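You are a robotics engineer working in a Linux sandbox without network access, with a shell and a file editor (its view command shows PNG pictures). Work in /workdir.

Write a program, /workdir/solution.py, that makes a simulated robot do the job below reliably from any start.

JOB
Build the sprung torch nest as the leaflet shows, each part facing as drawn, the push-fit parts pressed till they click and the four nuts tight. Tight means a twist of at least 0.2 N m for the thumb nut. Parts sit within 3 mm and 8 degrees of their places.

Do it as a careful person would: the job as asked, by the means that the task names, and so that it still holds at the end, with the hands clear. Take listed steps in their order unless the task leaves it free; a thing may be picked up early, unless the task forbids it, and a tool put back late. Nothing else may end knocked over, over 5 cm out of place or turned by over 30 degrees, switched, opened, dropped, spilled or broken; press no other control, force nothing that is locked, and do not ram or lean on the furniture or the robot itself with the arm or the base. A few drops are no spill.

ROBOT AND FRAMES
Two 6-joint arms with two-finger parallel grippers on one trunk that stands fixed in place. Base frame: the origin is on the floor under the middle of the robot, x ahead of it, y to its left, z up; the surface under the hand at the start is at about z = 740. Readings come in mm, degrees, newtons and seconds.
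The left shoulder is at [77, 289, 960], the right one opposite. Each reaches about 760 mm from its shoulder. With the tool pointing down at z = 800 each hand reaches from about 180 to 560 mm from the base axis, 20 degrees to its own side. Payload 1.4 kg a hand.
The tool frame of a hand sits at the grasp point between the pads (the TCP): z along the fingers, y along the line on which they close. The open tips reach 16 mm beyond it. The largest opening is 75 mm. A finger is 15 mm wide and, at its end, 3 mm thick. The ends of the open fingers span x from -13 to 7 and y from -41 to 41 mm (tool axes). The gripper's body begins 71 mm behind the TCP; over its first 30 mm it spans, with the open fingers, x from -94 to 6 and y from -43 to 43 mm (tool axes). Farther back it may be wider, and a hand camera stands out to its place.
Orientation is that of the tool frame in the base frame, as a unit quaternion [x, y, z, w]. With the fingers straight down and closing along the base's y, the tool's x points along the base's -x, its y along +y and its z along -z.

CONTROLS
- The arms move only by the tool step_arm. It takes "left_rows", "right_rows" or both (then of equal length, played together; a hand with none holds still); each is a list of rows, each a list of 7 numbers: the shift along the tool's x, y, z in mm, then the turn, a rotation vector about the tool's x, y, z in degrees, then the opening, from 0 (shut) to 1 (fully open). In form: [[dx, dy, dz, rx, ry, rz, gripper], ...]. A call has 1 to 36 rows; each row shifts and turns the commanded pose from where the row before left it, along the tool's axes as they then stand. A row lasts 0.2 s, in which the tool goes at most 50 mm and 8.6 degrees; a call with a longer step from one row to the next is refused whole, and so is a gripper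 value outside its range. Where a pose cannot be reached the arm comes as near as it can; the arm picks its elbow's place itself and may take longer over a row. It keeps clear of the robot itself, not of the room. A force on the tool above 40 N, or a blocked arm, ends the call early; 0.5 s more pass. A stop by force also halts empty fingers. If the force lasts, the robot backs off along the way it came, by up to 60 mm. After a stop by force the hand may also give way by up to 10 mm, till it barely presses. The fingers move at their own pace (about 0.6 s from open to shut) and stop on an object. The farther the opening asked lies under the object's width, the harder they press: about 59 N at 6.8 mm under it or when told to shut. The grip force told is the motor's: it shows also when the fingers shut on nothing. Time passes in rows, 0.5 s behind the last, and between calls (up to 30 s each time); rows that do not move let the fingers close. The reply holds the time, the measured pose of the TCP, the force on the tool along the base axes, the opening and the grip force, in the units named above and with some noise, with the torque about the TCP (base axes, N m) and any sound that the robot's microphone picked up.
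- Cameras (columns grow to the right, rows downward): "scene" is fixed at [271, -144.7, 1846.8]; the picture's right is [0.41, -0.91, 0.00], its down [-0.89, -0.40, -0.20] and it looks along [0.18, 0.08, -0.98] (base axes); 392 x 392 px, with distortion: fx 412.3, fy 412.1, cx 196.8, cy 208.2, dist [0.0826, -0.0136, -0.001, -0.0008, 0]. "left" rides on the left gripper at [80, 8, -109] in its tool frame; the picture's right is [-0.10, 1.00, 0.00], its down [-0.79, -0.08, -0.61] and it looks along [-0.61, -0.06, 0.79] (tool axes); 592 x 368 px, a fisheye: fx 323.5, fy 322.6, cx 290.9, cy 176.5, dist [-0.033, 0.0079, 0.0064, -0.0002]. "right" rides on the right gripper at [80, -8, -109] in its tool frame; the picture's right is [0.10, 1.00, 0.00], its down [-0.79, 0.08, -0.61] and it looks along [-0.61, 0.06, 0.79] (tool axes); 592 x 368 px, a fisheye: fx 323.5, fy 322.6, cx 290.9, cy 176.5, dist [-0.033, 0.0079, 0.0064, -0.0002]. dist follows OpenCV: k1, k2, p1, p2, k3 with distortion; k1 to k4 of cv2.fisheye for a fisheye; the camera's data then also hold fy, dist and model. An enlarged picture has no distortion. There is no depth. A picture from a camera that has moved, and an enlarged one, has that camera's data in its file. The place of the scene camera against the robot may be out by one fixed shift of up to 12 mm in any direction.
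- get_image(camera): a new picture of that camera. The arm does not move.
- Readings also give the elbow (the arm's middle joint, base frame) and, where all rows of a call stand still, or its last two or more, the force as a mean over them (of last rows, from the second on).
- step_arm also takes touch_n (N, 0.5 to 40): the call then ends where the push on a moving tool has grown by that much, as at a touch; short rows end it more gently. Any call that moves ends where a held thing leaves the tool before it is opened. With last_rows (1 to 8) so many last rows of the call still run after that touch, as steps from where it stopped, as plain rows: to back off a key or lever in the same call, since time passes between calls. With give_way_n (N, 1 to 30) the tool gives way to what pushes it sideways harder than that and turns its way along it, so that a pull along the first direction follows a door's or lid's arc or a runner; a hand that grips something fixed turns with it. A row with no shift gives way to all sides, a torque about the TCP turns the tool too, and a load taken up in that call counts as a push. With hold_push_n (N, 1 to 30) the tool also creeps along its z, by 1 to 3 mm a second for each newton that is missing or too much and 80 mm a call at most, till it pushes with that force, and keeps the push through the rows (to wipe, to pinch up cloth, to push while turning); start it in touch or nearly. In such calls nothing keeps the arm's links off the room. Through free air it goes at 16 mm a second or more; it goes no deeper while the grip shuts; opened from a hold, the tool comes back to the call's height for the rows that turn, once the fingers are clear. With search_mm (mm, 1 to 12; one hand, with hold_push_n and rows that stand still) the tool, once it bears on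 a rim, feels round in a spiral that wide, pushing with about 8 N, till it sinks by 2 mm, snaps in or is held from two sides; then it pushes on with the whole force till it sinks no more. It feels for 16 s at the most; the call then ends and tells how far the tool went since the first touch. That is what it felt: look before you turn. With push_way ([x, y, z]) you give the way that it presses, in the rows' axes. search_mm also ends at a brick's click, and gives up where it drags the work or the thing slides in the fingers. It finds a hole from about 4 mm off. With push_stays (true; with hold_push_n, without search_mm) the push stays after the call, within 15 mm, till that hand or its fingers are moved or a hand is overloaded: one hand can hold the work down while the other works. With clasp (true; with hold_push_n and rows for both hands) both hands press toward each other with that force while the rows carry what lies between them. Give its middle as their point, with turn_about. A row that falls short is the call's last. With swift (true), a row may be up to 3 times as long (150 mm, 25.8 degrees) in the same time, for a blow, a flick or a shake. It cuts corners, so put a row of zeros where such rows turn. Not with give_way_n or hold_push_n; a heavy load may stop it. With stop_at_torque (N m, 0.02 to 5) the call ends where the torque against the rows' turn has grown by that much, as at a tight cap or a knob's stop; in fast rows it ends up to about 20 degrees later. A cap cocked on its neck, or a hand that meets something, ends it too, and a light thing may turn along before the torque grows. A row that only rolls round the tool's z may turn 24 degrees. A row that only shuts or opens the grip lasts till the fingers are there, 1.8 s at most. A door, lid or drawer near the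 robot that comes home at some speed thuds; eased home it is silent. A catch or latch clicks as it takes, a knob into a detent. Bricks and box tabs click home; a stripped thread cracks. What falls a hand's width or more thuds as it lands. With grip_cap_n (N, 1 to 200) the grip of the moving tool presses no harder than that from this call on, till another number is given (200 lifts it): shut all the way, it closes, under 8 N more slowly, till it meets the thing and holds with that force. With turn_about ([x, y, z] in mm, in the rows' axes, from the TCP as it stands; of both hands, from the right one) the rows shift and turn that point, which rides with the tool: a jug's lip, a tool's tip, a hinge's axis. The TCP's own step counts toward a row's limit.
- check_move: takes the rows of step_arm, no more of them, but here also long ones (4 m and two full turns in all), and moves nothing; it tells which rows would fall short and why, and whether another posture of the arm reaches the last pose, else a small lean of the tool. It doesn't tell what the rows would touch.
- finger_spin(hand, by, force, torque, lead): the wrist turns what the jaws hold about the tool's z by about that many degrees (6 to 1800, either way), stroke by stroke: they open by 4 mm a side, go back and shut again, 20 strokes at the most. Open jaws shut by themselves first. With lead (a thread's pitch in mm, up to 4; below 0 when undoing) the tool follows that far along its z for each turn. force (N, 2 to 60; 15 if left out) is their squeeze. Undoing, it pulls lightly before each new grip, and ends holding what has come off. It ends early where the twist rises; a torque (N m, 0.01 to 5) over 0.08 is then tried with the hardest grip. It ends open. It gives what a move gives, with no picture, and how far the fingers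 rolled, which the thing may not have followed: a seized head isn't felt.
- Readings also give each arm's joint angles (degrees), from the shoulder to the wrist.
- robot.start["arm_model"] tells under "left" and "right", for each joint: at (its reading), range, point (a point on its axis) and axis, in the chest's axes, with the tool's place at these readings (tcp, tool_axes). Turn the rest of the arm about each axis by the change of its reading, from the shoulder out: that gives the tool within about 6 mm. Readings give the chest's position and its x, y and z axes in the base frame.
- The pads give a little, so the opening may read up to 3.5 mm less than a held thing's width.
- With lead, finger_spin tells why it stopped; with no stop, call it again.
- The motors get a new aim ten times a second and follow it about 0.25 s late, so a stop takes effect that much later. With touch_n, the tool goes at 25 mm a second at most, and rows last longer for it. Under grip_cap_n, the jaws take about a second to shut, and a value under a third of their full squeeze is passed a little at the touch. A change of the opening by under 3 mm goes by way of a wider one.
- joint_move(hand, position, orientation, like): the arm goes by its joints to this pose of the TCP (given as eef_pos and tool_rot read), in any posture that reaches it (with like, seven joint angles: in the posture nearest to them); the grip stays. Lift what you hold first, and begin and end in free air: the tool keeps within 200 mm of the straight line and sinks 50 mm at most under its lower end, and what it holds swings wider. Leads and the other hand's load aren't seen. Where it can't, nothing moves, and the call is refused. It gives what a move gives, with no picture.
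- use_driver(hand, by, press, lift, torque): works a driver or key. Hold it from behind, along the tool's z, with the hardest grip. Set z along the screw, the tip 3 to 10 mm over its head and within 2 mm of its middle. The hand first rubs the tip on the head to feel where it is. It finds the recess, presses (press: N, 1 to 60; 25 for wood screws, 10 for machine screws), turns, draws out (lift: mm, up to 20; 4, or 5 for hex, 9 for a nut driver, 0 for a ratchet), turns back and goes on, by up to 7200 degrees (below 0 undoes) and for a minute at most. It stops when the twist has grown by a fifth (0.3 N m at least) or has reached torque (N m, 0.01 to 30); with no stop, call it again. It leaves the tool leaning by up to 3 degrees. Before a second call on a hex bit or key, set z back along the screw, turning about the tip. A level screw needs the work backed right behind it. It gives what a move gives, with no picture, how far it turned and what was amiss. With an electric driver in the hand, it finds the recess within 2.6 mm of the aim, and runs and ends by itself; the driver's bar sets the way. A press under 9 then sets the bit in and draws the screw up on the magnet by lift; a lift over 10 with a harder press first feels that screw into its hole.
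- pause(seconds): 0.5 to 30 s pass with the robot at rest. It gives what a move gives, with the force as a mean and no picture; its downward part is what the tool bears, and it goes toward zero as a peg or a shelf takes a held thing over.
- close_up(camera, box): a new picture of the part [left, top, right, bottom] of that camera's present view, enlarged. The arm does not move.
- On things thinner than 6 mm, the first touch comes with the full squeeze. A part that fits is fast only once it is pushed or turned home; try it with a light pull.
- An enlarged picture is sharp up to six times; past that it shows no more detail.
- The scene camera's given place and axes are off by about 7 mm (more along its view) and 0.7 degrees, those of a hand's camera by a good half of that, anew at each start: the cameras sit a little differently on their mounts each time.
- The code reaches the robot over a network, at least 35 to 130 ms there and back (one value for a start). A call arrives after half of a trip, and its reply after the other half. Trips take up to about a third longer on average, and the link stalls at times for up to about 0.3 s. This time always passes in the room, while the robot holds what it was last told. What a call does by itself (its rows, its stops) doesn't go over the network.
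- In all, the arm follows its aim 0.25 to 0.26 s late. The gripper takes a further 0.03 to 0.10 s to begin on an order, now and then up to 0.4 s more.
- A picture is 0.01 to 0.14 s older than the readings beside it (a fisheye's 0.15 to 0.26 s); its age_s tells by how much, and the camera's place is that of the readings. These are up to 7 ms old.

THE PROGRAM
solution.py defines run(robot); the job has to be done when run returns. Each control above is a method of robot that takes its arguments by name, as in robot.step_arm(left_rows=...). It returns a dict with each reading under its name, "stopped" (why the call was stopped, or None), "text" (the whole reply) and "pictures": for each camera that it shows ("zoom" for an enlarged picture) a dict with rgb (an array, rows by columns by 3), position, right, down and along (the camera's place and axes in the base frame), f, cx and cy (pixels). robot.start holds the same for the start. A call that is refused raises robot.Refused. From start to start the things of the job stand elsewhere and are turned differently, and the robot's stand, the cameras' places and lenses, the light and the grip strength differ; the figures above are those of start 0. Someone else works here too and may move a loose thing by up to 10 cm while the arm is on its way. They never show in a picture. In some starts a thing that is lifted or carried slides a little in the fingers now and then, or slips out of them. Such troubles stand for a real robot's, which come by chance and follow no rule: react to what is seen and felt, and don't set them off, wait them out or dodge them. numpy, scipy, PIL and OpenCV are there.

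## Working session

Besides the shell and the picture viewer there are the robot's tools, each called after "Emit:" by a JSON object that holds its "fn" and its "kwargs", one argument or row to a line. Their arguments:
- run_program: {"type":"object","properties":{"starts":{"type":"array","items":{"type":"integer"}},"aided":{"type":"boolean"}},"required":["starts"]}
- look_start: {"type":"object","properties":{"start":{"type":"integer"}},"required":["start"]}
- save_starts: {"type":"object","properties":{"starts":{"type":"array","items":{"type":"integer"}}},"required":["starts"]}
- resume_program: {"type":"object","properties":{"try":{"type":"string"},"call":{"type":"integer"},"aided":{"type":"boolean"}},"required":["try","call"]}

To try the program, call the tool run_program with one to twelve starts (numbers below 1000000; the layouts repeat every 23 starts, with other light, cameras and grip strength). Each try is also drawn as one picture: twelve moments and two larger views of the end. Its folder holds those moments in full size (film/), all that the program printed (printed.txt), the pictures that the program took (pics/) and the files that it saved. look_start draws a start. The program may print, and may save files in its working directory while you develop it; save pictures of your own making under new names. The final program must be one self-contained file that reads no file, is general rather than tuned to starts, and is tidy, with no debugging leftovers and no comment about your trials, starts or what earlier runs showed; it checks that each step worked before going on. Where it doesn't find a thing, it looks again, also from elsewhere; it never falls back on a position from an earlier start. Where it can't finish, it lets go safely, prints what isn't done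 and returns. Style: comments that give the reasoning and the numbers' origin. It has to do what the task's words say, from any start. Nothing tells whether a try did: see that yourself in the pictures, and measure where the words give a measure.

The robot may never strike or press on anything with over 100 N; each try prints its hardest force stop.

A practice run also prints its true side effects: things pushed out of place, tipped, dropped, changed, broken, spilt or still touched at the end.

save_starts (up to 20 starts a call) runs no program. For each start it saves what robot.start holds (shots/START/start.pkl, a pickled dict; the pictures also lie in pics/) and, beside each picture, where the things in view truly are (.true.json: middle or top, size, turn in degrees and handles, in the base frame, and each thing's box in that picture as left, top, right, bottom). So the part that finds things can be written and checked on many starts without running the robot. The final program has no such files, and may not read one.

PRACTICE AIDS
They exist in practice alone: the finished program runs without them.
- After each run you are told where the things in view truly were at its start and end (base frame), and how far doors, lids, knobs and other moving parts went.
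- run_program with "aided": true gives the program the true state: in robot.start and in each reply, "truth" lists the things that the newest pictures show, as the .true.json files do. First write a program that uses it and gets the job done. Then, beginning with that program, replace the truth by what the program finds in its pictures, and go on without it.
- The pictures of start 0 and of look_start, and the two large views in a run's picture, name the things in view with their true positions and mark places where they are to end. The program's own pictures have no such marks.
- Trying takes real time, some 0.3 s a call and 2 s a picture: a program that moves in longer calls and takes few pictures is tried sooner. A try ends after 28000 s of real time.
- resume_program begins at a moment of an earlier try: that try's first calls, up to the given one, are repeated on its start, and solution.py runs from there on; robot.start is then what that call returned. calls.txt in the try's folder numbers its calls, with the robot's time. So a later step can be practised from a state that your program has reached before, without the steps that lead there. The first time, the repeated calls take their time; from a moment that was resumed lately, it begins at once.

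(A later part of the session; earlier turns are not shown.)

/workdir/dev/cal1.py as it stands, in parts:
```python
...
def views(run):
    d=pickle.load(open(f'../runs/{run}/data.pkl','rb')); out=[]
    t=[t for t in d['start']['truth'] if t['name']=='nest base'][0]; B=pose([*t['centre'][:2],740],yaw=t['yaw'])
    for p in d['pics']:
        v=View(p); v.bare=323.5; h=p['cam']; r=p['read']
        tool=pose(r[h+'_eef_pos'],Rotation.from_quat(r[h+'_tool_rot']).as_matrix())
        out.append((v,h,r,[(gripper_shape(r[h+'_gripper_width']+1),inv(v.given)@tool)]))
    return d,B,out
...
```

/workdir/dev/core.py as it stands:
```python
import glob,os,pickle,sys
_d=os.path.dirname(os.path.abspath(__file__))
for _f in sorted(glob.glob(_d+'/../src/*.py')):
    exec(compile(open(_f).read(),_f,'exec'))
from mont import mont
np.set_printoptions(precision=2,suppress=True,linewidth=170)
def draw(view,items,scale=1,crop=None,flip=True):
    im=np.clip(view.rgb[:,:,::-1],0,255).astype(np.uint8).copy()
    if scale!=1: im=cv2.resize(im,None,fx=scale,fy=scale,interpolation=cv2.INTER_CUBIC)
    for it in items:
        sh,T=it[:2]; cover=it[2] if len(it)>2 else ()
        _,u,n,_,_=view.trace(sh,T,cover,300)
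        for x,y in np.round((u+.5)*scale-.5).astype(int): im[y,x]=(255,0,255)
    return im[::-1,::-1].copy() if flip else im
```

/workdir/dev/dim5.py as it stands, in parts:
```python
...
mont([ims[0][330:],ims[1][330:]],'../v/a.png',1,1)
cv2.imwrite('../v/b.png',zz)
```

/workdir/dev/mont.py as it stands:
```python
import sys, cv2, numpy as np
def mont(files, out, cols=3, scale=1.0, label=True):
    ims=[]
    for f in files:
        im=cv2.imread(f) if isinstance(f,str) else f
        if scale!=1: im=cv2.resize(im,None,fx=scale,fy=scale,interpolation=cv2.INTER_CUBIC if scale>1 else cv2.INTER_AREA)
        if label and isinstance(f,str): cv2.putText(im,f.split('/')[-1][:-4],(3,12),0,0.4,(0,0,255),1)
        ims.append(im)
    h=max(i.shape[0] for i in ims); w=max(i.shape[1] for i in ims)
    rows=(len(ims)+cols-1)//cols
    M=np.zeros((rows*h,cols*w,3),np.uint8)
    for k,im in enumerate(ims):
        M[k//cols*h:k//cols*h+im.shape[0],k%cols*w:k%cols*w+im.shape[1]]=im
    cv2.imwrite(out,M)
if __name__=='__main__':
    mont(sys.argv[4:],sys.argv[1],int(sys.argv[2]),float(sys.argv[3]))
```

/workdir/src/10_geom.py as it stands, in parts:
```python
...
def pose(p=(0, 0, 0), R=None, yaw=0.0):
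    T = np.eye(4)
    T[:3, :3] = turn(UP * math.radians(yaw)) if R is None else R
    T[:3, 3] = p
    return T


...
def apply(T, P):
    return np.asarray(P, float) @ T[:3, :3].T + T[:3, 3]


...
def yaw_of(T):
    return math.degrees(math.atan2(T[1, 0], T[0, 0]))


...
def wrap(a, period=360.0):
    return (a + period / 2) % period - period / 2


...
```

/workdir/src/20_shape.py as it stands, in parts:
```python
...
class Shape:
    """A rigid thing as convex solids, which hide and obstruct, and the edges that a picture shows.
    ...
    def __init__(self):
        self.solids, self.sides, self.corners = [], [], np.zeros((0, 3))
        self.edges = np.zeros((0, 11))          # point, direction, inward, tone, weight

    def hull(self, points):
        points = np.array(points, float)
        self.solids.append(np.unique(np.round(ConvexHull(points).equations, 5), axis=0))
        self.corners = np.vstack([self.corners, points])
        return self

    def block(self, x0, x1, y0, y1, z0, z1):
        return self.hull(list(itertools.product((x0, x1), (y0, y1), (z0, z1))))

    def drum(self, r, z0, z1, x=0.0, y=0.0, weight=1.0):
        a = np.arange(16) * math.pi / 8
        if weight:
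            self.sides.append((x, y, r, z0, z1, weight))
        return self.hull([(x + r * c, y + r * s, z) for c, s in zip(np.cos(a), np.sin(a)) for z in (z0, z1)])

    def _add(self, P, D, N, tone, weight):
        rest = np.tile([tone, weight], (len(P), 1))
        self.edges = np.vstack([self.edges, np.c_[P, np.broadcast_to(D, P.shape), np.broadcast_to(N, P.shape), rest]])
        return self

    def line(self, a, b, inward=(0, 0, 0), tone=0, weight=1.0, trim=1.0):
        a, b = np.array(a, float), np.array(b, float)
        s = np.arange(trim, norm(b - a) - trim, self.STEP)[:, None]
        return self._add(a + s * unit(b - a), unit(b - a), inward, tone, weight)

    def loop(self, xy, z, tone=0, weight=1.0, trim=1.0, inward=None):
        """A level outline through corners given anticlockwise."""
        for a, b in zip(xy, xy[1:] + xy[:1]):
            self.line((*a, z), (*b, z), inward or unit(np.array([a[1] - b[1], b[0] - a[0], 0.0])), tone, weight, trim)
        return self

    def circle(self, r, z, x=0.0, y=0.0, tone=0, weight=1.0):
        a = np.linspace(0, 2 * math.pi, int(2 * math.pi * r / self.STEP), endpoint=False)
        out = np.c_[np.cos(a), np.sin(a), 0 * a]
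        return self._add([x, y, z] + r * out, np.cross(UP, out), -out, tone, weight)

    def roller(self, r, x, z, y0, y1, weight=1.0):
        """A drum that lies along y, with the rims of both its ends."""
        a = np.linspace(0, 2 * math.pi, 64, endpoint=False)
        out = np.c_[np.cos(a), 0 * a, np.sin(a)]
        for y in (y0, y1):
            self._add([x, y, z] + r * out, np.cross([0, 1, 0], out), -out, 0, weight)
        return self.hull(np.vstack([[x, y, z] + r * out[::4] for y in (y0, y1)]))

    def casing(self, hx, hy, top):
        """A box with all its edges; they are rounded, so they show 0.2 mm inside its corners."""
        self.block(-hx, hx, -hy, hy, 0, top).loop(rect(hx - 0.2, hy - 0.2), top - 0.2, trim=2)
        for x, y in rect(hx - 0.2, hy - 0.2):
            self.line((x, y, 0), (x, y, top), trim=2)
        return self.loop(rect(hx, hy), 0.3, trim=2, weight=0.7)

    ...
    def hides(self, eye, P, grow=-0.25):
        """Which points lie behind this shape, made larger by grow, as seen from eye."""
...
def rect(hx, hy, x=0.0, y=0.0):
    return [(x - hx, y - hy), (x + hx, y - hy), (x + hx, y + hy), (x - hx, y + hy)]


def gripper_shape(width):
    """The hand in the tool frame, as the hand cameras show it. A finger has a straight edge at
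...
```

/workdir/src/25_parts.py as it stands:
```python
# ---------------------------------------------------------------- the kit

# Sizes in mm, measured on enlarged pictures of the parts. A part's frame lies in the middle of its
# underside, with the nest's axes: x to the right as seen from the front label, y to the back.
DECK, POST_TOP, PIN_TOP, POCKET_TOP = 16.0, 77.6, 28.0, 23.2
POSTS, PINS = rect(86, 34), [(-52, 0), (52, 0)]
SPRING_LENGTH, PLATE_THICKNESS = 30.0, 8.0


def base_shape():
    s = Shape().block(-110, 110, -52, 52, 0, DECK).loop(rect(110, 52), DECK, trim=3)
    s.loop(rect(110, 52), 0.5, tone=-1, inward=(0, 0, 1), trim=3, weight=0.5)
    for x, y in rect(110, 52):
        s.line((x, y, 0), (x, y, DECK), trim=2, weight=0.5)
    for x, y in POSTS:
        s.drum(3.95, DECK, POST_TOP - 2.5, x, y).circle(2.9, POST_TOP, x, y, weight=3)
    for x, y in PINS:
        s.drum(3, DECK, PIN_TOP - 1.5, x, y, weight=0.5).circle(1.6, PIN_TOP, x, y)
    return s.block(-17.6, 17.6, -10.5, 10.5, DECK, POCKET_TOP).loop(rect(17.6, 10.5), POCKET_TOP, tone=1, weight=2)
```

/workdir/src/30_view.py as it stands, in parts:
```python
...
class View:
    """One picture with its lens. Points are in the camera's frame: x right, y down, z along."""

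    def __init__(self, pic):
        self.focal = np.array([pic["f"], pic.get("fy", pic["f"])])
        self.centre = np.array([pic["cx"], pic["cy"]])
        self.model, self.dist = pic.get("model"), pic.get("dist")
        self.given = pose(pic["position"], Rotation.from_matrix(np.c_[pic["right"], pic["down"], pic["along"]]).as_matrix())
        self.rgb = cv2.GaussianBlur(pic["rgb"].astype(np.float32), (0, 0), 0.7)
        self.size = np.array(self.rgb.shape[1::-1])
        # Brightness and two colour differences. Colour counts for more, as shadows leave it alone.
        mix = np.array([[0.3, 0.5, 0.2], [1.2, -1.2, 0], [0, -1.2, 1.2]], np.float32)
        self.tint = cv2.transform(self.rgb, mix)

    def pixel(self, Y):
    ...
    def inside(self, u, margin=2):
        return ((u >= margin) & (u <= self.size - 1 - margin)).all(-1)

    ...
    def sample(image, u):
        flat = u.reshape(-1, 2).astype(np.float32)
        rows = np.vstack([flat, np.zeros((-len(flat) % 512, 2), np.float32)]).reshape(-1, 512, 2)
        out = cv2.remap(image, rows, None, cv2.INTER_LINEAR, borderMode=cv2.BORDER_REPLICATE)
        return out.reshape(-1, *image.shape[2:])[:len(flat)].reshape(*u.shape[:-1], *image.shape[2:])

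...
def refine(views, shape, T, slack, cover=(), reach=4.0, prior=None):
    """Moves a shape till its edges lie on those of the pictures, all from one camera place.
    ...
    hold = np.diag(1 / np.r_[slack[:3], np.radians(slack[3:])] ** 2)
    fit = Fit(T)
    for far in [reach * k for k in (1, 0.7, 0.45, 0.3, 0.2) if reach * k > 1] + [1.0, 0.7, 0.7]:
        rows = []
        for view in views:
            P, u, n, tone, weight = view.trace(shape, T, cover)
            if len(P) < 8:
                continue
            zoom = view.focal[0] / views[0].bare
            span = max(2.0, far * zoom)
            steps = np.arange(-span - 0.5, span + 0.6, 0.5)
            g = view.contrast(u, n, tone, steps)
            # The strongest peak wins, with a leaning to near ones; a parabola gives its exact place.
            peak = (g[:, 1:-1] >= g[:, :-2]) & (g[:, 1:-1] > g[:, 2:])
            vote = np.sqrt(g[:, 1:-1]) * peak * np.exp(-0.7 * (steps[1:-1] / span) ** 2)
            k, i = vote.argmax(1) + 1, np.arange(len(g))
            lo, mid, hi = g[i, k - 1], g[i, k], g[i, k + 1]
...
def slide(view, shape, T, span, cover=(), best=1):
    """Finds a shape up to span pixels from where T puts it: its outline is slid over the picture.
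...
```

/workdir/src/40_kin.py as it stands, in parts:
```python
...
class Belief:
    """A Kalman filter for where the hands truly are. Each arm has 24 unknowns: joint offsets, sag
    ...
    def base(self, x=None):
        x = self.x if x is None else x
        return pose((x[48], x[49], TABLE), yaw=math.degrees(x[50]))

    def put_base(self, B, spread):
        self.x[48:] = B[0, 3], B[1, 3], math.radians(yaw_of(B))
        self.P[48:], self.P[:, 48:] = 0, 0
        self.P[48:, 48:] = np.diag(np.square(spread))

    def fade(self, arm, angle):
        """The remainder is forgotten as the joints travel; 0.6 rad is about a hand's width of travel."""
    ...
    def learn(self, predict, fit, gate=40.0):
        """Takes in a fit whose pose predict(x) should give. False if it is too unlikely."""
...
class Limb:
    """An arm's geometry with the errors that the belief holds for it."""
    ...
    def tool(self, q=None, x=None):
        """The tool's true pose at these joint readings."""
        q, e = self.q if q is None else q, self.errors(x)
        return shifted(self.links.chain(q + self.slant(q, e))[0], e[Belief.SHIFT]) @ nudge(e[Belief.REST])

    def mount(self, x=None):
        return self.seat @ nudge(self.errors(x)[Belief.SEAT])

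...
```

View /workdir/v/a.png

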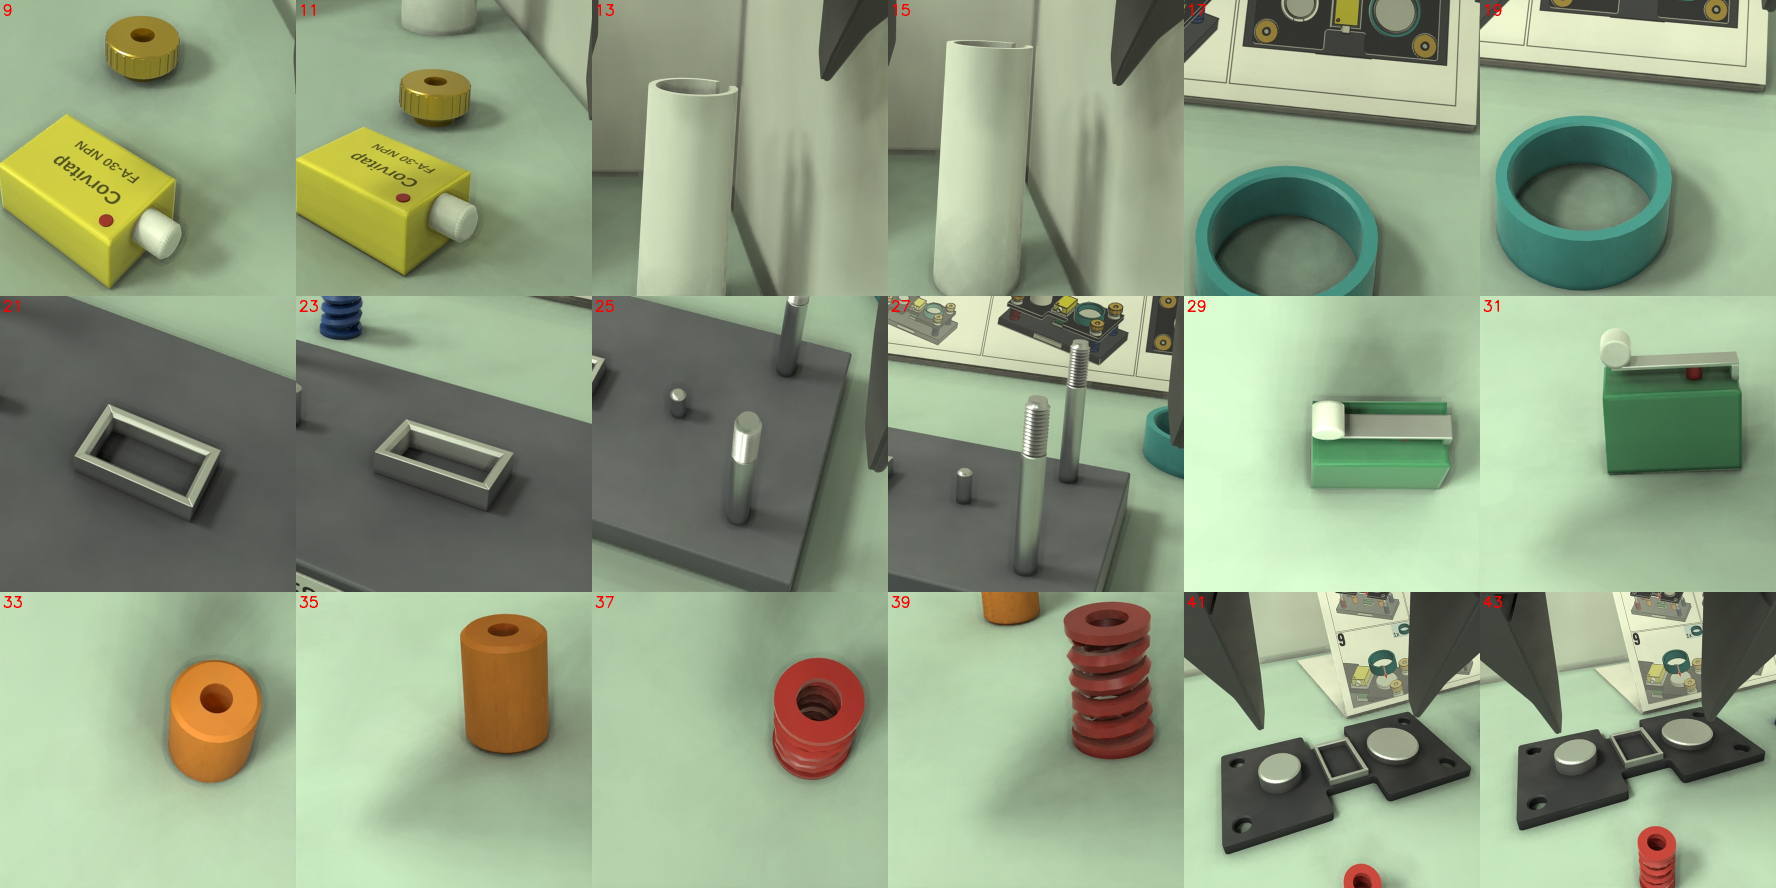

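```bash
cd /workdir; python3 - <<'E'
import re
p='src/20_shape.py'; s=open(p).read()
s=s.replace('''        self.edges = np.zeros((0, 11))          # point, direction, inward, tone, weight
''','''        self.edges = np.zeros((0, 11))          # point, direction, inward, tone, weight
        self.prisms = []                        # x, y, half length, half width, rounding, top
''')
s=s.replace('''    def block(self, x0, x1, y0, y1, z0, z1):
''','''    def block(self, x0, x1, y0, y1, z0, z1):
        self.prisms.append(((x0 + x1) / 2, (y0 + y1) / 2, (x1 - x0) / 2, (y1 - y0) / 2, 0, z1))
''')
s=s.replace('''            self.sides.append((x, y, r, z0, z1, weight))
        return self.hull([(x + r * c, y + r * s, z) for c, s in zip(np.cos(a), np.sin(a)) for z in (z0, z1)])
''','''            self.sides.append((x, y, r, z0, z1, weight))
        self.prisms.append((x, y, 0, 0, r, z1))
        return self.hull([(x + r * c, y + r * s, z) for c, s in zip(np.cos(a), np.sin(a)) for z in (z0, z1)])

    def sleeve(self, inner, outer, top, weight=1.0):
        """A hollow drum, made of twelve staves."""
        for a in np.arange(12) * math.pi / 6:
            self.hull([(r * math.cos(b), r * math.sin(b), z) for r in (inner + 0.8, outer)
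                       for b in (a - 0.01, a + 0.54) for z in (0, top)])
        self.sides.append((0, 0, outer, 0, top, weight))
        self.prisms.append((0, 0, 0, 0, outer, top))
        return self
''')
s=s.replace('''        return self.hull(np.vstack([[x, y, z] + r * out[::4] for y in (y0, y1)]))
''','''        self.prisms.append((x, (y0 + y1) / 2, r, (y1 - y0) / 2, 0, z + r))
        return self.hull(np.vstack([[x, y, z] + r * out[::4] for y in (y0, y1)]))
''')
open(p,'w').write(s)
p='src/30_view.py'; s=open(p).read()
s=s.replace('''    """One picture with its lens. Points are in the camera's frame: x right, y down, z along."""

    def __init__(self, pic):
''','''    """One picture with its lens. Points are in the camera's frame: x right, y down, z along."""
    BARE = 323.5                    # focal length of a hand camera's own picture, from the task

    def __init__(self, pic):
''').replace('view.focal[0] / views[0].bare','view.focal[0] / View.BARE')
open(p,'w').write(s)
E
cat >> src/25_parts.py <<'E'


def plate_shape():
    t = PLATE_THICKNESS
    s = Shape().block(-100, -22, -48, 48, 0, t).block(22, 100, -48, 48, 0, t).block(-22, 22, -26, 26, 0, t)
    half = [(-100, -48), (-22, -48), (-22, -26), (22, -26), (22, -48), (100, -48)]
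    rim = half + [(-x, -y) for x, y in half]
    s.loop(rim, t, trim=3, weight=0.5).loop(rim, 0.3, trim=3, weight=0.5)
    for x, y in POSTS:
        s.circle(6.3, t, x, y)
    for x, r, top in ((-52, 16.6, 21), (52, 22.2, 16.5)):
        s.drum(r, t, top - 1, x).circle(r - 0.5, top - 0.5, x, tone=1)
    return s.block(-16.7, 16.7, -23.5, 23.5, t, 14).loop(rect(16.7, 23.5), 14, tone=1, weight=2)


def switch_shape():
    s = Shape().casing(14, 7, 18).roller(3, 11, 26, -3, 3, weight=2)
    return s.block(-14, 9, -2.5, 2.5, 21.5, 22.5).loop(rect(11.5, 2.5, -2.5), 22.5)


def sensor_shape():
    return Shape().casing(13, 19.5, 18).roller(5, 0, 11, -28.6, -19.5).circle(1.8, 18.3, -9.2, -15)


def buffer_shape():
    return Shape().drum(9, 0.6, 23.8).circle(8, 25, weight=0.7).circle(9, 1).circle(3.2, 25, weight=2)


def spring_shape():
    s = Shape().drum(9.5, 0, SPRING_LENGTH, weight=0.3).circle(9.5, 0.3)
    return s.circle(9.45, SPRING_LENGTH).circle(4.8, SPRING_LENGTH, weight=2)


def bush_shape():
    s = Shape().drum(11, 6, 15).drum(6, 0, 6, weight=0.5)
    return s.circle(10.7, 15.2).circle(11, 6).circle(4.35, 15.5)


def nut_shape():
    s = Shape().drum(13, 4.6, 14.7).drum(8, 0, 4.6, weight=0.3)
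    return s.circle(12.4, 15).circle(13, 4.6, weight=0.5).circle(4.35, 15, weight=2)


def ring_shape():
    return Shape().sleeve(22.3, 26, 20).circle(26, 20).circle(26, 0).circle(23, 20).circle(22.3, 0)


def tube_shape():
    return Shape().sleeve(16.7, 19.9, 113, weight=0.5).circle(19.9, 113).circle(19.9, 0).circle(16.7, 113)


BASE = base_shape()
SHAPES = dict(plate=plate_shape(), switch=switch_shape(), sensor=sensor_shape(), buffer=buffer_shape(), spring=spring_shape(),
              bush=bush_shape(), nut=nut_shape(), ring=ring_shape(), tube=tube_shape())
E
cat > dev/see1.py <<'E'
from core import *
import json,time
class Shot:
    def __init__(s,arm,q,width,pic):
        s.arm,s.q,s.view=arm,q,View(pic); s.cover=[(gripper_shape(width),inv(arm.mount()))]
    def camera(s,x=None): return s.arm.tool(s.q,x)@s.arm.mount(x)
    def look(s,P,image):
        Y=apply(inv(s.camera()),P.reshape(-1,3)); u=s.view.pixel(Y); g,Tg=s.cover[0]
        ok=s.view.inside(u)&(Y[:,2]>20); ok[ok]=~g.hides(inv(Tg)[:3,3],apply(inv(Tg),Y[ok]),3)
        return s.view.sample(image,u).reshape(P.shape[:-1]+image.shape[2:]),ok.reshape(P.shape[:-1])
def load(run):
    d=pickle.load(open(f'../runs/{run}/data.pkl','rb')); st=d['start']; bel=Belief(); arms={h:Limb(h,st,bel) for h in('left','right')}
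    for h,a in arms.items():
        v=View(st['pictures'][h]); g=gripper_shape(st[h+'_gripper_width']); T0=inv(a.mount())
        f=max([refine([v],g,T,[5,5,5,.3,.3,.3],(),8,T0) for T in slide(v,g,T0,35,(),4)],key=lambda f:f.share)
        bel.learn(lambda x:inv(a.mount(x)),f)
    return bel,arms,[Shot(arms[h],q,w,p) for h,q,w,p,_ in d['pics']]
def truth(run):
    n=run.split('start')[1]; out={}
    for c in('scene','left','right'):
        for t in json.load(open(f'../shots/{n}/pics/000_{c}.true.json'))['things']: out[t['name'],tuple(t['centre'])]=t
    return list(out.values())
CELL=5.; XS,YS=np.arange(200,860,CELL),np.arange(-560,460,CELL)
def darkmap(shots,z):
    P=np.stack([*np.meshgrid(XS,YS,indexing='ij'),np.full((len(XS),len(YS)),TABLE+z)],-1); tot=0;cnt=0
    for s in shots:
        g,ok=s.look(P,s.view.tint[...,0].copy()); ref=np.median(g[ok]); tot=tot+np.clip((.62*ref-g)/(.1*ref),-1,1)*ok; cnt=cnt+ok
    return (tot/(cnt+.3)).astype(np.float32)
def slabs(D,hx,hy):
    k=np.arange(-30,31)*CELL; X,Y=np.meshgrid(k,k,indexing='ij'); out=[]
    for yaw in np.arange(0,180,6):
        c,s=math.cos(math.radians(yaw)),math.sin(math.radians(yaw)); d=np.maximum(abs(c*X+s*Y)-hx,abs(c*Y-s*X)-hy)
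        K=(d<0)/(d<0).sum()-((d>10)&(d<35))/((d>10)&(d<35)).sum()
        out.append(cv2.filter2D(D,-1,K.astype(np.float32),borderType=cv2.BORDER_CONSTANT))
    out=np.array(out); best=out.max(0); tops=np.argwhere(best>=cv2.dilate(best,np.ones((15,15))))
    tops=sorted(tops,key=lambda k:-best[tuple(k)])[:3]
    return [(best[i,j],pose((XS[i],YS[j],TABLE),yaw=6*out[:,i,j].argmax())) for i,j in tops]
RUNS=['016_start%d'%i for i in(0,1,2,5,6,8,10,11)]+['015_start%d'%i for i in(3,7,9)]
if __name__=='__main__':
    ims=[]
    for run in RUNS:
        bel,arms,shots=load(run); t=[t for t in truth(run) if t['name']=='nest base'][0]; print(run,t['centre'],t['yaw'])
        for h,a in arms.items():
            t0=time.time(); D=darkmap([s for s in shots if s.arm is a],8); ims.append(cv2.cvtColor((127-127*D[::-1,::-1]).astype(np.uint8),8))
            print('  ',h,[('%.2f'%v,T[:2,3],round(yaw_of(T))) for v,T in slabs(D,110,52)],'%.2f'%(time.time()-t0))
    mont(ims,'../v/a.png',6,1.4)
E
cd dev; python3 see1.py
```

```text
016_start0 [568.0, -118.0, 779.0] -15.0
   left [('1.55', array([ 550., -105.]), 168), ('1.07', array([635., 130.]), 84), ('0.68', array([ 770., -195.]), 90)] 0.30
   right [('1.27', array([ 590., -115.]), 168), ('1.17', array([665., 140.]), 90), ('0.40', array([ 855., -155.]), 90)] 0.27
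016_start1 [544.0, -113.0, 779.0] -91.0
   left [('1.34', array([ 565., -150.]), 90), ('1.26', array([675., 120.]), 90), ('0.44', array([555., 365.]), 0)] 0.21
   right [('1.29', array([ 525., -130.]), 90), ('0.93', array([630., 120.]), 90), ('0.73', array([ 770., -235.]), 90)] 0.30
016_start2 [600.0, -55.0, 779.0] -90.0
   left [('1.06', array([760., 145.]), 90), ('0.98', array([610., -85.]), 90), ('0.40', array([740., 450.]), 48)] 0.30
   right [('1.19', array([615., -50.]), 90), ('1.12', array([755., 180.]), 84), ('0.69', array([665.,  50.]), 36)] 0.30
016_start5 [532.0, -78.0, 779.0] -90.0
   left [('1.45', array([545., -85.]), 90), ('1.12', array([635., 200.]), 72), ('0.61', array([630., 295.]), 120)] 0.31
   right [('1.25', array([550., -65.]), 90), ('1.13', array([665., 245.]), 66), ('0.73', array([ 600., -145.]), 168)] 0.31
016_start6 [561.0, -76.0, 779.0] -87.0
   left [('1.53', array([565., -85.]), 90), ('1.13', array([650., 170.]), 90), ('0.54', array([ 840., -225.]), 96)] 0.31
   right [('1.24', array([585., -70.]), 90), ('1.15', array([685., 195.]), 90), ('0.63', array([620.,  55.]), 48)] 0.31
016_start8 [550.0, -105.0, 779.0] -90.0
   left [('1.34', array([ 545., -105.]), 90), ('1.06', array([630., 175.]), 90), ('0.92', array([ 550., -200.]), 90)] 0.31
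   right [('1.12', array([575., -90.]), 90), ('1.11', array([710., 210.]), 90), ('0.73', array([ 565., -195.]), 78)] 0.31
016_start10 [539.0, -57.0, 779.0] -89.0
   left [('1.25', array([530., -80.]), 90), ('1.09', array([635., 185.]), 96), ('0.52', array([ 770., -185.]), 90)] 0.32
   right [('1.15', array([550., -45.]), 90), ('1.13', array([635., 235.]), 96), ('0.51', array([ 825., -110.]), 90)] 0.32
016_start11 [551.0, -52.0, 779.0] -97.0
   left [('1.34', array([560., -75.]), 84), ('1.12', array([665., 210.]), 90), ('0.54', array([ 845., -225.]), 102)] 0.32
   right [('1.34', array([550., -50.]), 84), ('1.18', array([665., 230.]), 84), ('0.62', array([635., 340.]), 120)] 0.31
015_start3 [573.0, -147.0, 779.0] -94.0
   left [('1.47', array([ 565., -130.]), 84), ('1.00', array([640., 145.]), 96), ('0.60', array([600., -10.]), 66)] 0.20
   right [('1.17', array([ 585., -155.]), 84), ('1.15', array([680., 150.]), 90), ('0.59', array([640.,  10.]), 60)] 0.30
015_start7 [526.0, -160.0, 779.0] -92.0
   left [('1.23', array([ 515., -145.]), 90), ('0.91', array([605., 120.]), 90), ('0.49', array([590., 385.]), 42)] 0.23
   right [('1.39', array([ 530., -165.]), 84), ('1.20', array([645.,  85.]), 90), ('0.63', array([ 820., -330.]), 90)] 0.25
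015_start9 [609.0, -117.0, 779.0] -86.0
   left [('1.38', array([ 615., -135.]), 96), ('1.07', array([695., 120.]), 90), ('0.56', array([670., 395.]), 54)] 0.19
   right [('0.97', array([ 630., -115.]), 96), ('0.85', array([725., 155.]), 90), ('0.66', array([660.,   5.]), 48)] 0.20
```

View /workdir/v/a.png

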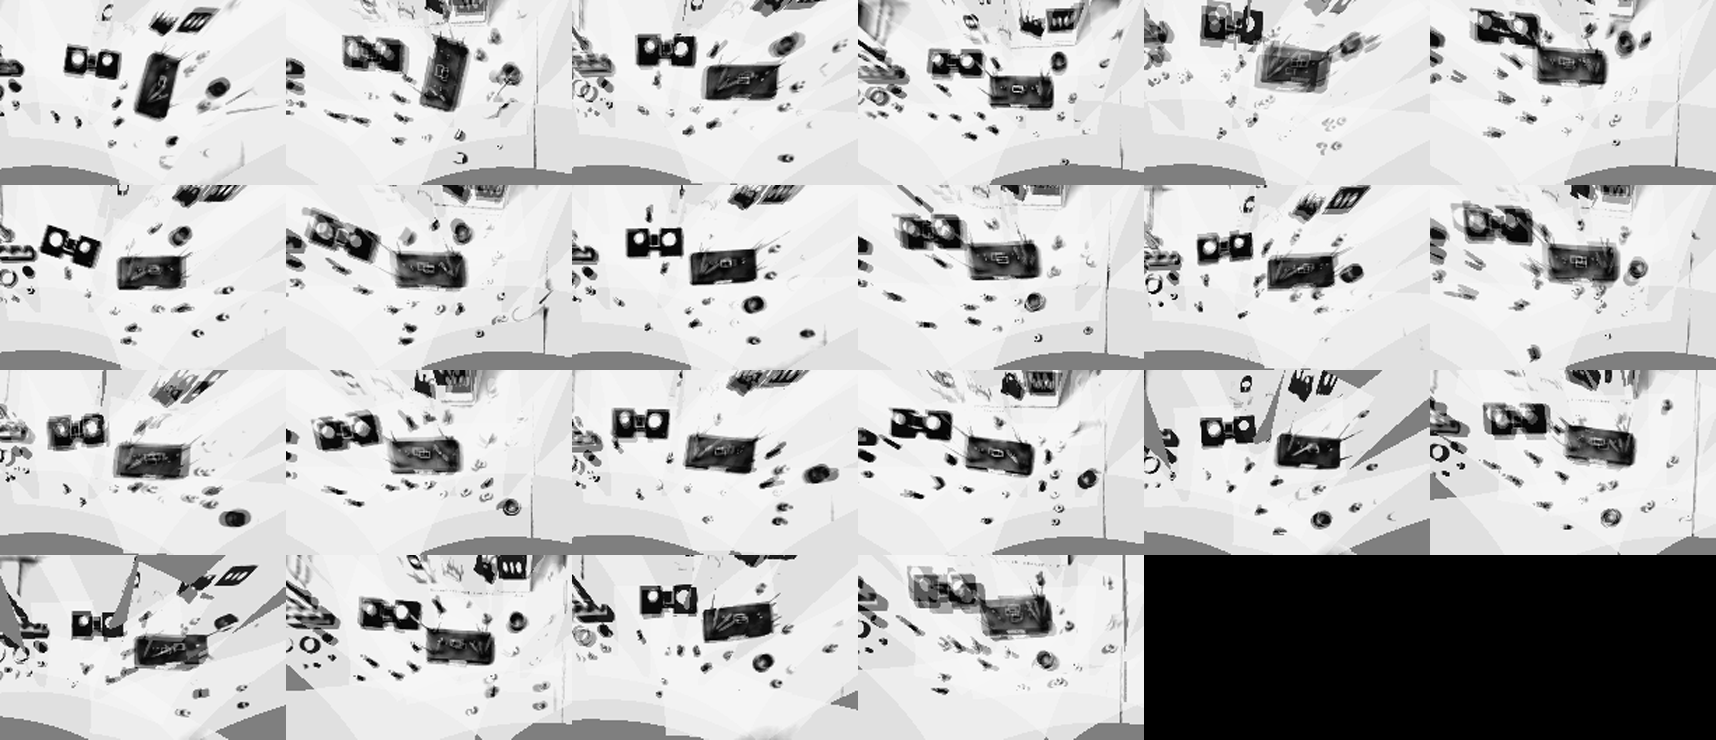

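```bash
cd /workdir/dev; cat > see2.py <<'E'
from see1 import *
MARKS=np.array([(x,y,z) for x,y in rect(110,52)+rect(40,52) for z in(DECK,)]+[(x,y,POST_TOP) for x,y in POSTS],float)
def shown(s,T): return s.look(apply(T,MARKS),s.view.rgb)[1].mean()
def wide_fit(s,shape,T,span,scales=(1,),best=2):
    fits=[]
    for k in scales:
        T0=inv(s.camera())@T; T0[:3,3]*=k
        fits+=[refine([s.view],shape,S,[30,30,30,6,6,6],s.cover,8) for S in slide(s.view,shape,T0,span,s.cover,best)]
    return max(fits,key=lambda f:f.share)
def calibrate(bel,arms,shots,verbose=True):
    first=True
    for a in arms.values():
        mine=[s for s in shots if s.arm is a]; cands=[]
        for v,T in slabs(darkmap(mine,8),110,52)[:2]:
            for s in sorted(mine,key=lambda s:-shown(s,T))[:2]:
                f=wide_fit(s,BASE,T,40,(.93,1,1.07),1); cands.append((f.share*shown(s,T),s,f))
        if verbose: print('  cands',np.array([c[0] for c in cands]))
        _,s0,f=max(cands,key=lambda c:c[0]); W=s0.camera()@f.T
        if first: bel.put_base(W,Belief.LOOSE); first=False
        elif abs(wrap(yaw_of(W)-yaw_of(bel.base())))>90: f.T=f.T@pose(yaw=180); R=np.kron(np.eye(2),np.diag([-1,-1,1.])); f.info=R@f.info@R
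        bel.learn(lambda x:inv(s0.camera(x))@bel.base(x),f); log=['%.2f/%.0f'%(f.share,bel.surprise)]
        for s in sorted(mine,key=lambda s:-shown(s,bel.base())):
            if s is not s0 and shown(s,bel.base())>.55:
                bel.fade(a,9); f=wide_fit(s,BASE,bel.base(),25)
                ok=f.share>.5 and bel.learn(lambda x:inv(s.camera(x))@bel.base(x),f)
                log.append('%.2f:%.2f/%.0f%s'%(shown(s,bel.base()),f.share,bel.surprise,'' if ok else ' X'))
        bel.fade(a,9)
        if verbose: print('  ',log)
if __name__=='__main__':
    out={}
    for run in RUNS:
        bel,arms,shots=load(run); t=[t for t in truth(run) if t['name']=='nest base'][0]; t0=time.time(); calibrate(bel,arms,shots)
        print(run,t['centre'],t['yaw'],bel.base()[:2,3]-t['centre'][:2],'%.1f'%wrap(yaw_of(bel.base())-t['yaw'],180),'%.1fs'%(time.time()-t0)); out[run]=bel.x,bel.P
    pickle.dump(out,open('bels.pkl','wb'))
E
python3 see2.py
```

```text
  cands [0.65 0.62 0.32 0.31]
   ['0.78/0', '0.83:0.74/20', '0.75:0.81/3', '0.67:0.79/8']
  cands [0.75 0.72 0.38 0.28]
   ['0.89/3', '0.83:0.87/14', '0.58:0.88/6']
016_start0 [568.0, -118.0, 779.0] -15.0 [-3.63  0.75] -0.9 8.4s
  cands [0.85 0.56 0.37 0.34]
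   ['0.85/2', '0.67:0.85/11', '0.50:0.86/4']
  cands [0.71 0.7  0.42 0.26]
   ['0.86/3', '0.92:0.84/11', '0.83:0.83/4', '0.58:0.84/3']
016_start1 [544.0, -113.0, 779.0] -91.0 [-2.62  2.41] 0.6 8.1s
  cands [0.26 0.18 0.87 0.73]
   ['0.87/3', '0.92:0.80/15', '0.83:0.84/14']
  cands [0.85 0.82 0.46 0.42]
   ['0.85/2', '0.83:0.89/10', '0.83:0.84/11']
016_start2 [600.0, -55.0, 779.0] -90.0 [-13.09  -6.14] -0.4 6.2s
  cands [0.76 0.73 0.41 0.38]
   ['0.83/0', '0.83:0.87/9', '0.67:0.86/10', '0.58:0.81/8']
  cands [0.85 0.87 0.23 0.25]
   ['0.87/2', '1.00:0.85/12', '0.67:0.91/5', '0.58:0.84/4']
016_start5 [532.0, -78.0, 779.0] -90.0 [-10.73  -2.05] -0.8 9.0s
  cands [0.86 0.8  0.37 0.35]
   ['0.86/0', '0.92:0.87/8', '0.75:0.82/10', '0.67:0.85/3', '0.58:0.81/5']
  cands [0.88 0.85 0.42 0.36]
   ['0.88/1', '1.00:0.84/12', '0.83:0.87/8', '0.58:0.87/3']
016_start6 [561.0, -76.0, 779.0] -87.0 [-8.91  1.32] -0.2 11.8s
  cands [0.76 0.65 0.27 0.35]
   ['0.83/2', '0.83:0.86/6', '0.67:0.88/11', '0.58:0.88/2']
  cands [0.83 0.83 0.43 0.38]
   ['0.83/5', '1.00:0.83/14', '0.75:0.84/2', '0.67:0.86/4']
016_start8 [550.0, -105.0, 779.0] -90.0 [-6.42  0.07] -0.1 10.4s
  cands [0.68 0.64 0.33 0.32]
   ['0.82/0', '0.75:0.86/11', '0.67:0.78/20', '0.58:0.80/4', '0.50:0.82/5']
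  cands [0.87 0.83 0.3  0.34]
   ['0.87/2', '0.75:0.91/15', '0.75:0.89/5', '0.75:0.82/3']
016_start10 [539.0, -57.0, 779.0] -89.0 [-10.07  -0.56] -0.3 9.9s
  cands [0.72 0.71 0.34 0.35]
   ['0.78/1', '0.83:0.85/7', '0.67:0.83/16', '0.67:0.86/5']
  cands [0.9  0.79 0.4  0.37]
   ['0.90/1', '0.83:0.86/15', '0.67:0.87/6', '0.67:0.89/7']
016_start11 [551.0, -52.0, 779.0] -97.0 [-3.77  0.15] -0.1 9.6s
  cands [0.69 0.64 0.21 0.22]
   ['0.82/0', '0.92:0.85/9', '0.83:0.83/1']
  cands [0.87 0.76 0.27 0.31]
   ['0.87/1', '0.83:0.91/2', '0.67:0.84/7']
015_start3 [573.0, -147.0, 779.0] -94.0 [ 0.86 -3.71] -0.8 8.8s
  cands [0.68 0.46 0.17 0.21]
   ['0.81/2', '0.67:0.79/3', '0.58:0.75/6']
  cands [0.82 0.74 0.35 0.25]
   ['0.90/2', '0.83:0.84/4', '0.75:0.89/6', '0.58:0.84/16']
015_start7 [526.0, -160.0, 779.0] -92.0 [6.47 0.53] -0.3 8.2s
  cands [0.66 0.65 0.34 0.29]
   ['0.89/1', '0.75:0.86/4', '0.58:0.84/4']
  cands [0.77 0.72 0.31 0.27]
   ['0.84/1', '0.92:0.81/11', '0.83:0.85/12']
015_start9 [609.0, -117.0, 779.0] -86.0 [-7.36  1.98] 0.3 9.7s
```

```bash
cd /workdir/dev; cat > see3.py <<'E'
from see2 import *
BELS=pickle.load(open('bels.pkl','rb'))
def ready(run):
    bel,arms,shots=load(run); bel.x,bel.P=BELS[run]; tr=truth(run); t=[t for t in tr if t['name']=='nest base'][0]
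    B=bel.base(); y=t['yaw']+wrap(yaw_of(B)-t['yaw'],180); M=pose(B[:3,3],yaw=y)@inv(pose([*t['centre'][:2],TABLE],yaw=t['yaw']))
    for t in tr: t['p']=apply(M,t['centre'])
    return bel,arms,shots,tr
def hues(s):
    L=np.log(s.view.rgb+8); H=np.dstack([L[...,0]-L[...,1],L[...,2]-L[...,1],L[...,1]])
    g=np.arange(-200,201,20.); P=np.stack([*np.meshgrid(g+500,g*1.5),np.full((21,21),TABLE)],-1); v,ok=s.look(P,H); ref=np.median(v[ok],0)
    H-=ref; m=((np.hypot(H[...,0],H[...,1])<.05)&(H[...,2]>-.5)).astype(np.float32)
    H[...,2]-=cv2.GaussianBlur(H[...,2]*m,(0,0),15)/(cv2.GaussianBlur(m,(0,0),15)+.01)
    return H,ref
if __name__=='__main__':
    im=np.full((900,1800,3),40,np.uint8); refs=[]
    for run in RUNS:
        bel,arms,shots,tr=ready(run)
        for s in shots:
            H,ref=hues(s); refs.append(ref)
            pts=np.random.rand(1500,3)*[450,700,0]+[290,-420,750]
            for t in tr:
                if 'nest' not in t['name']: pts=np.vstack([pts,t['p']+np.random.randn(12,3)*2])
            v,ok=s.look(pts,H); c,_=s.look(pts,s.view.rgb)
            for h,c in zip(v[ok],c[ok]):
                c=np.clip(c[::-1],0,255).tolist()
                cv2.circle(im,(int(350+h[0]*280),int(400-h[1]*280)),1,c,-1)
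                if abs(h[0])<.45 and abs(h[1])<.45: cv2.circle(im,(int(1300+h[0]*1000),int(300-h[2]*500)),1,c,-1)
    for k in np.arange(-1,2.1,.5): cv2.putText(im,'%.1f'%k,(int(350+k*280),890),0,.5,(255,255,255)); cv2.putText(im,'%.1f'%(k-.5),(5,int(400-(k-.5)*280)),0,.5,(255,255,255))
    for k in np.arange(-.4,.5,.1): cv2.putText(im,'%.1f'%k,(int(1300+k*1000),890),0,.5,(255,255,255)); cv2.putText(im,'%.1f'%(k*2),(1750,int(300-k*1000)),0,.5,(255,255,255))
    cv2.imwrite('../v/a.png',im); refs=np.array(refs); print(refs.min(0),refs.mean(0),refs.max(0))
    bel,arms,shots,tr=ready(RUNS[7]); mont([np.clip(128+hues(s)[0][::-1,::-1,[1,2,0]]*[400,300,400],0,255).astype(np.uint8) for s in shots[3:9]],'../v/b.png',3)
E
python3 see3.py
```

```text
[-0.19 -0.19  5.  ] [-0.15 -0.16  5.23] [-0.09 -0.12  5.49]
```

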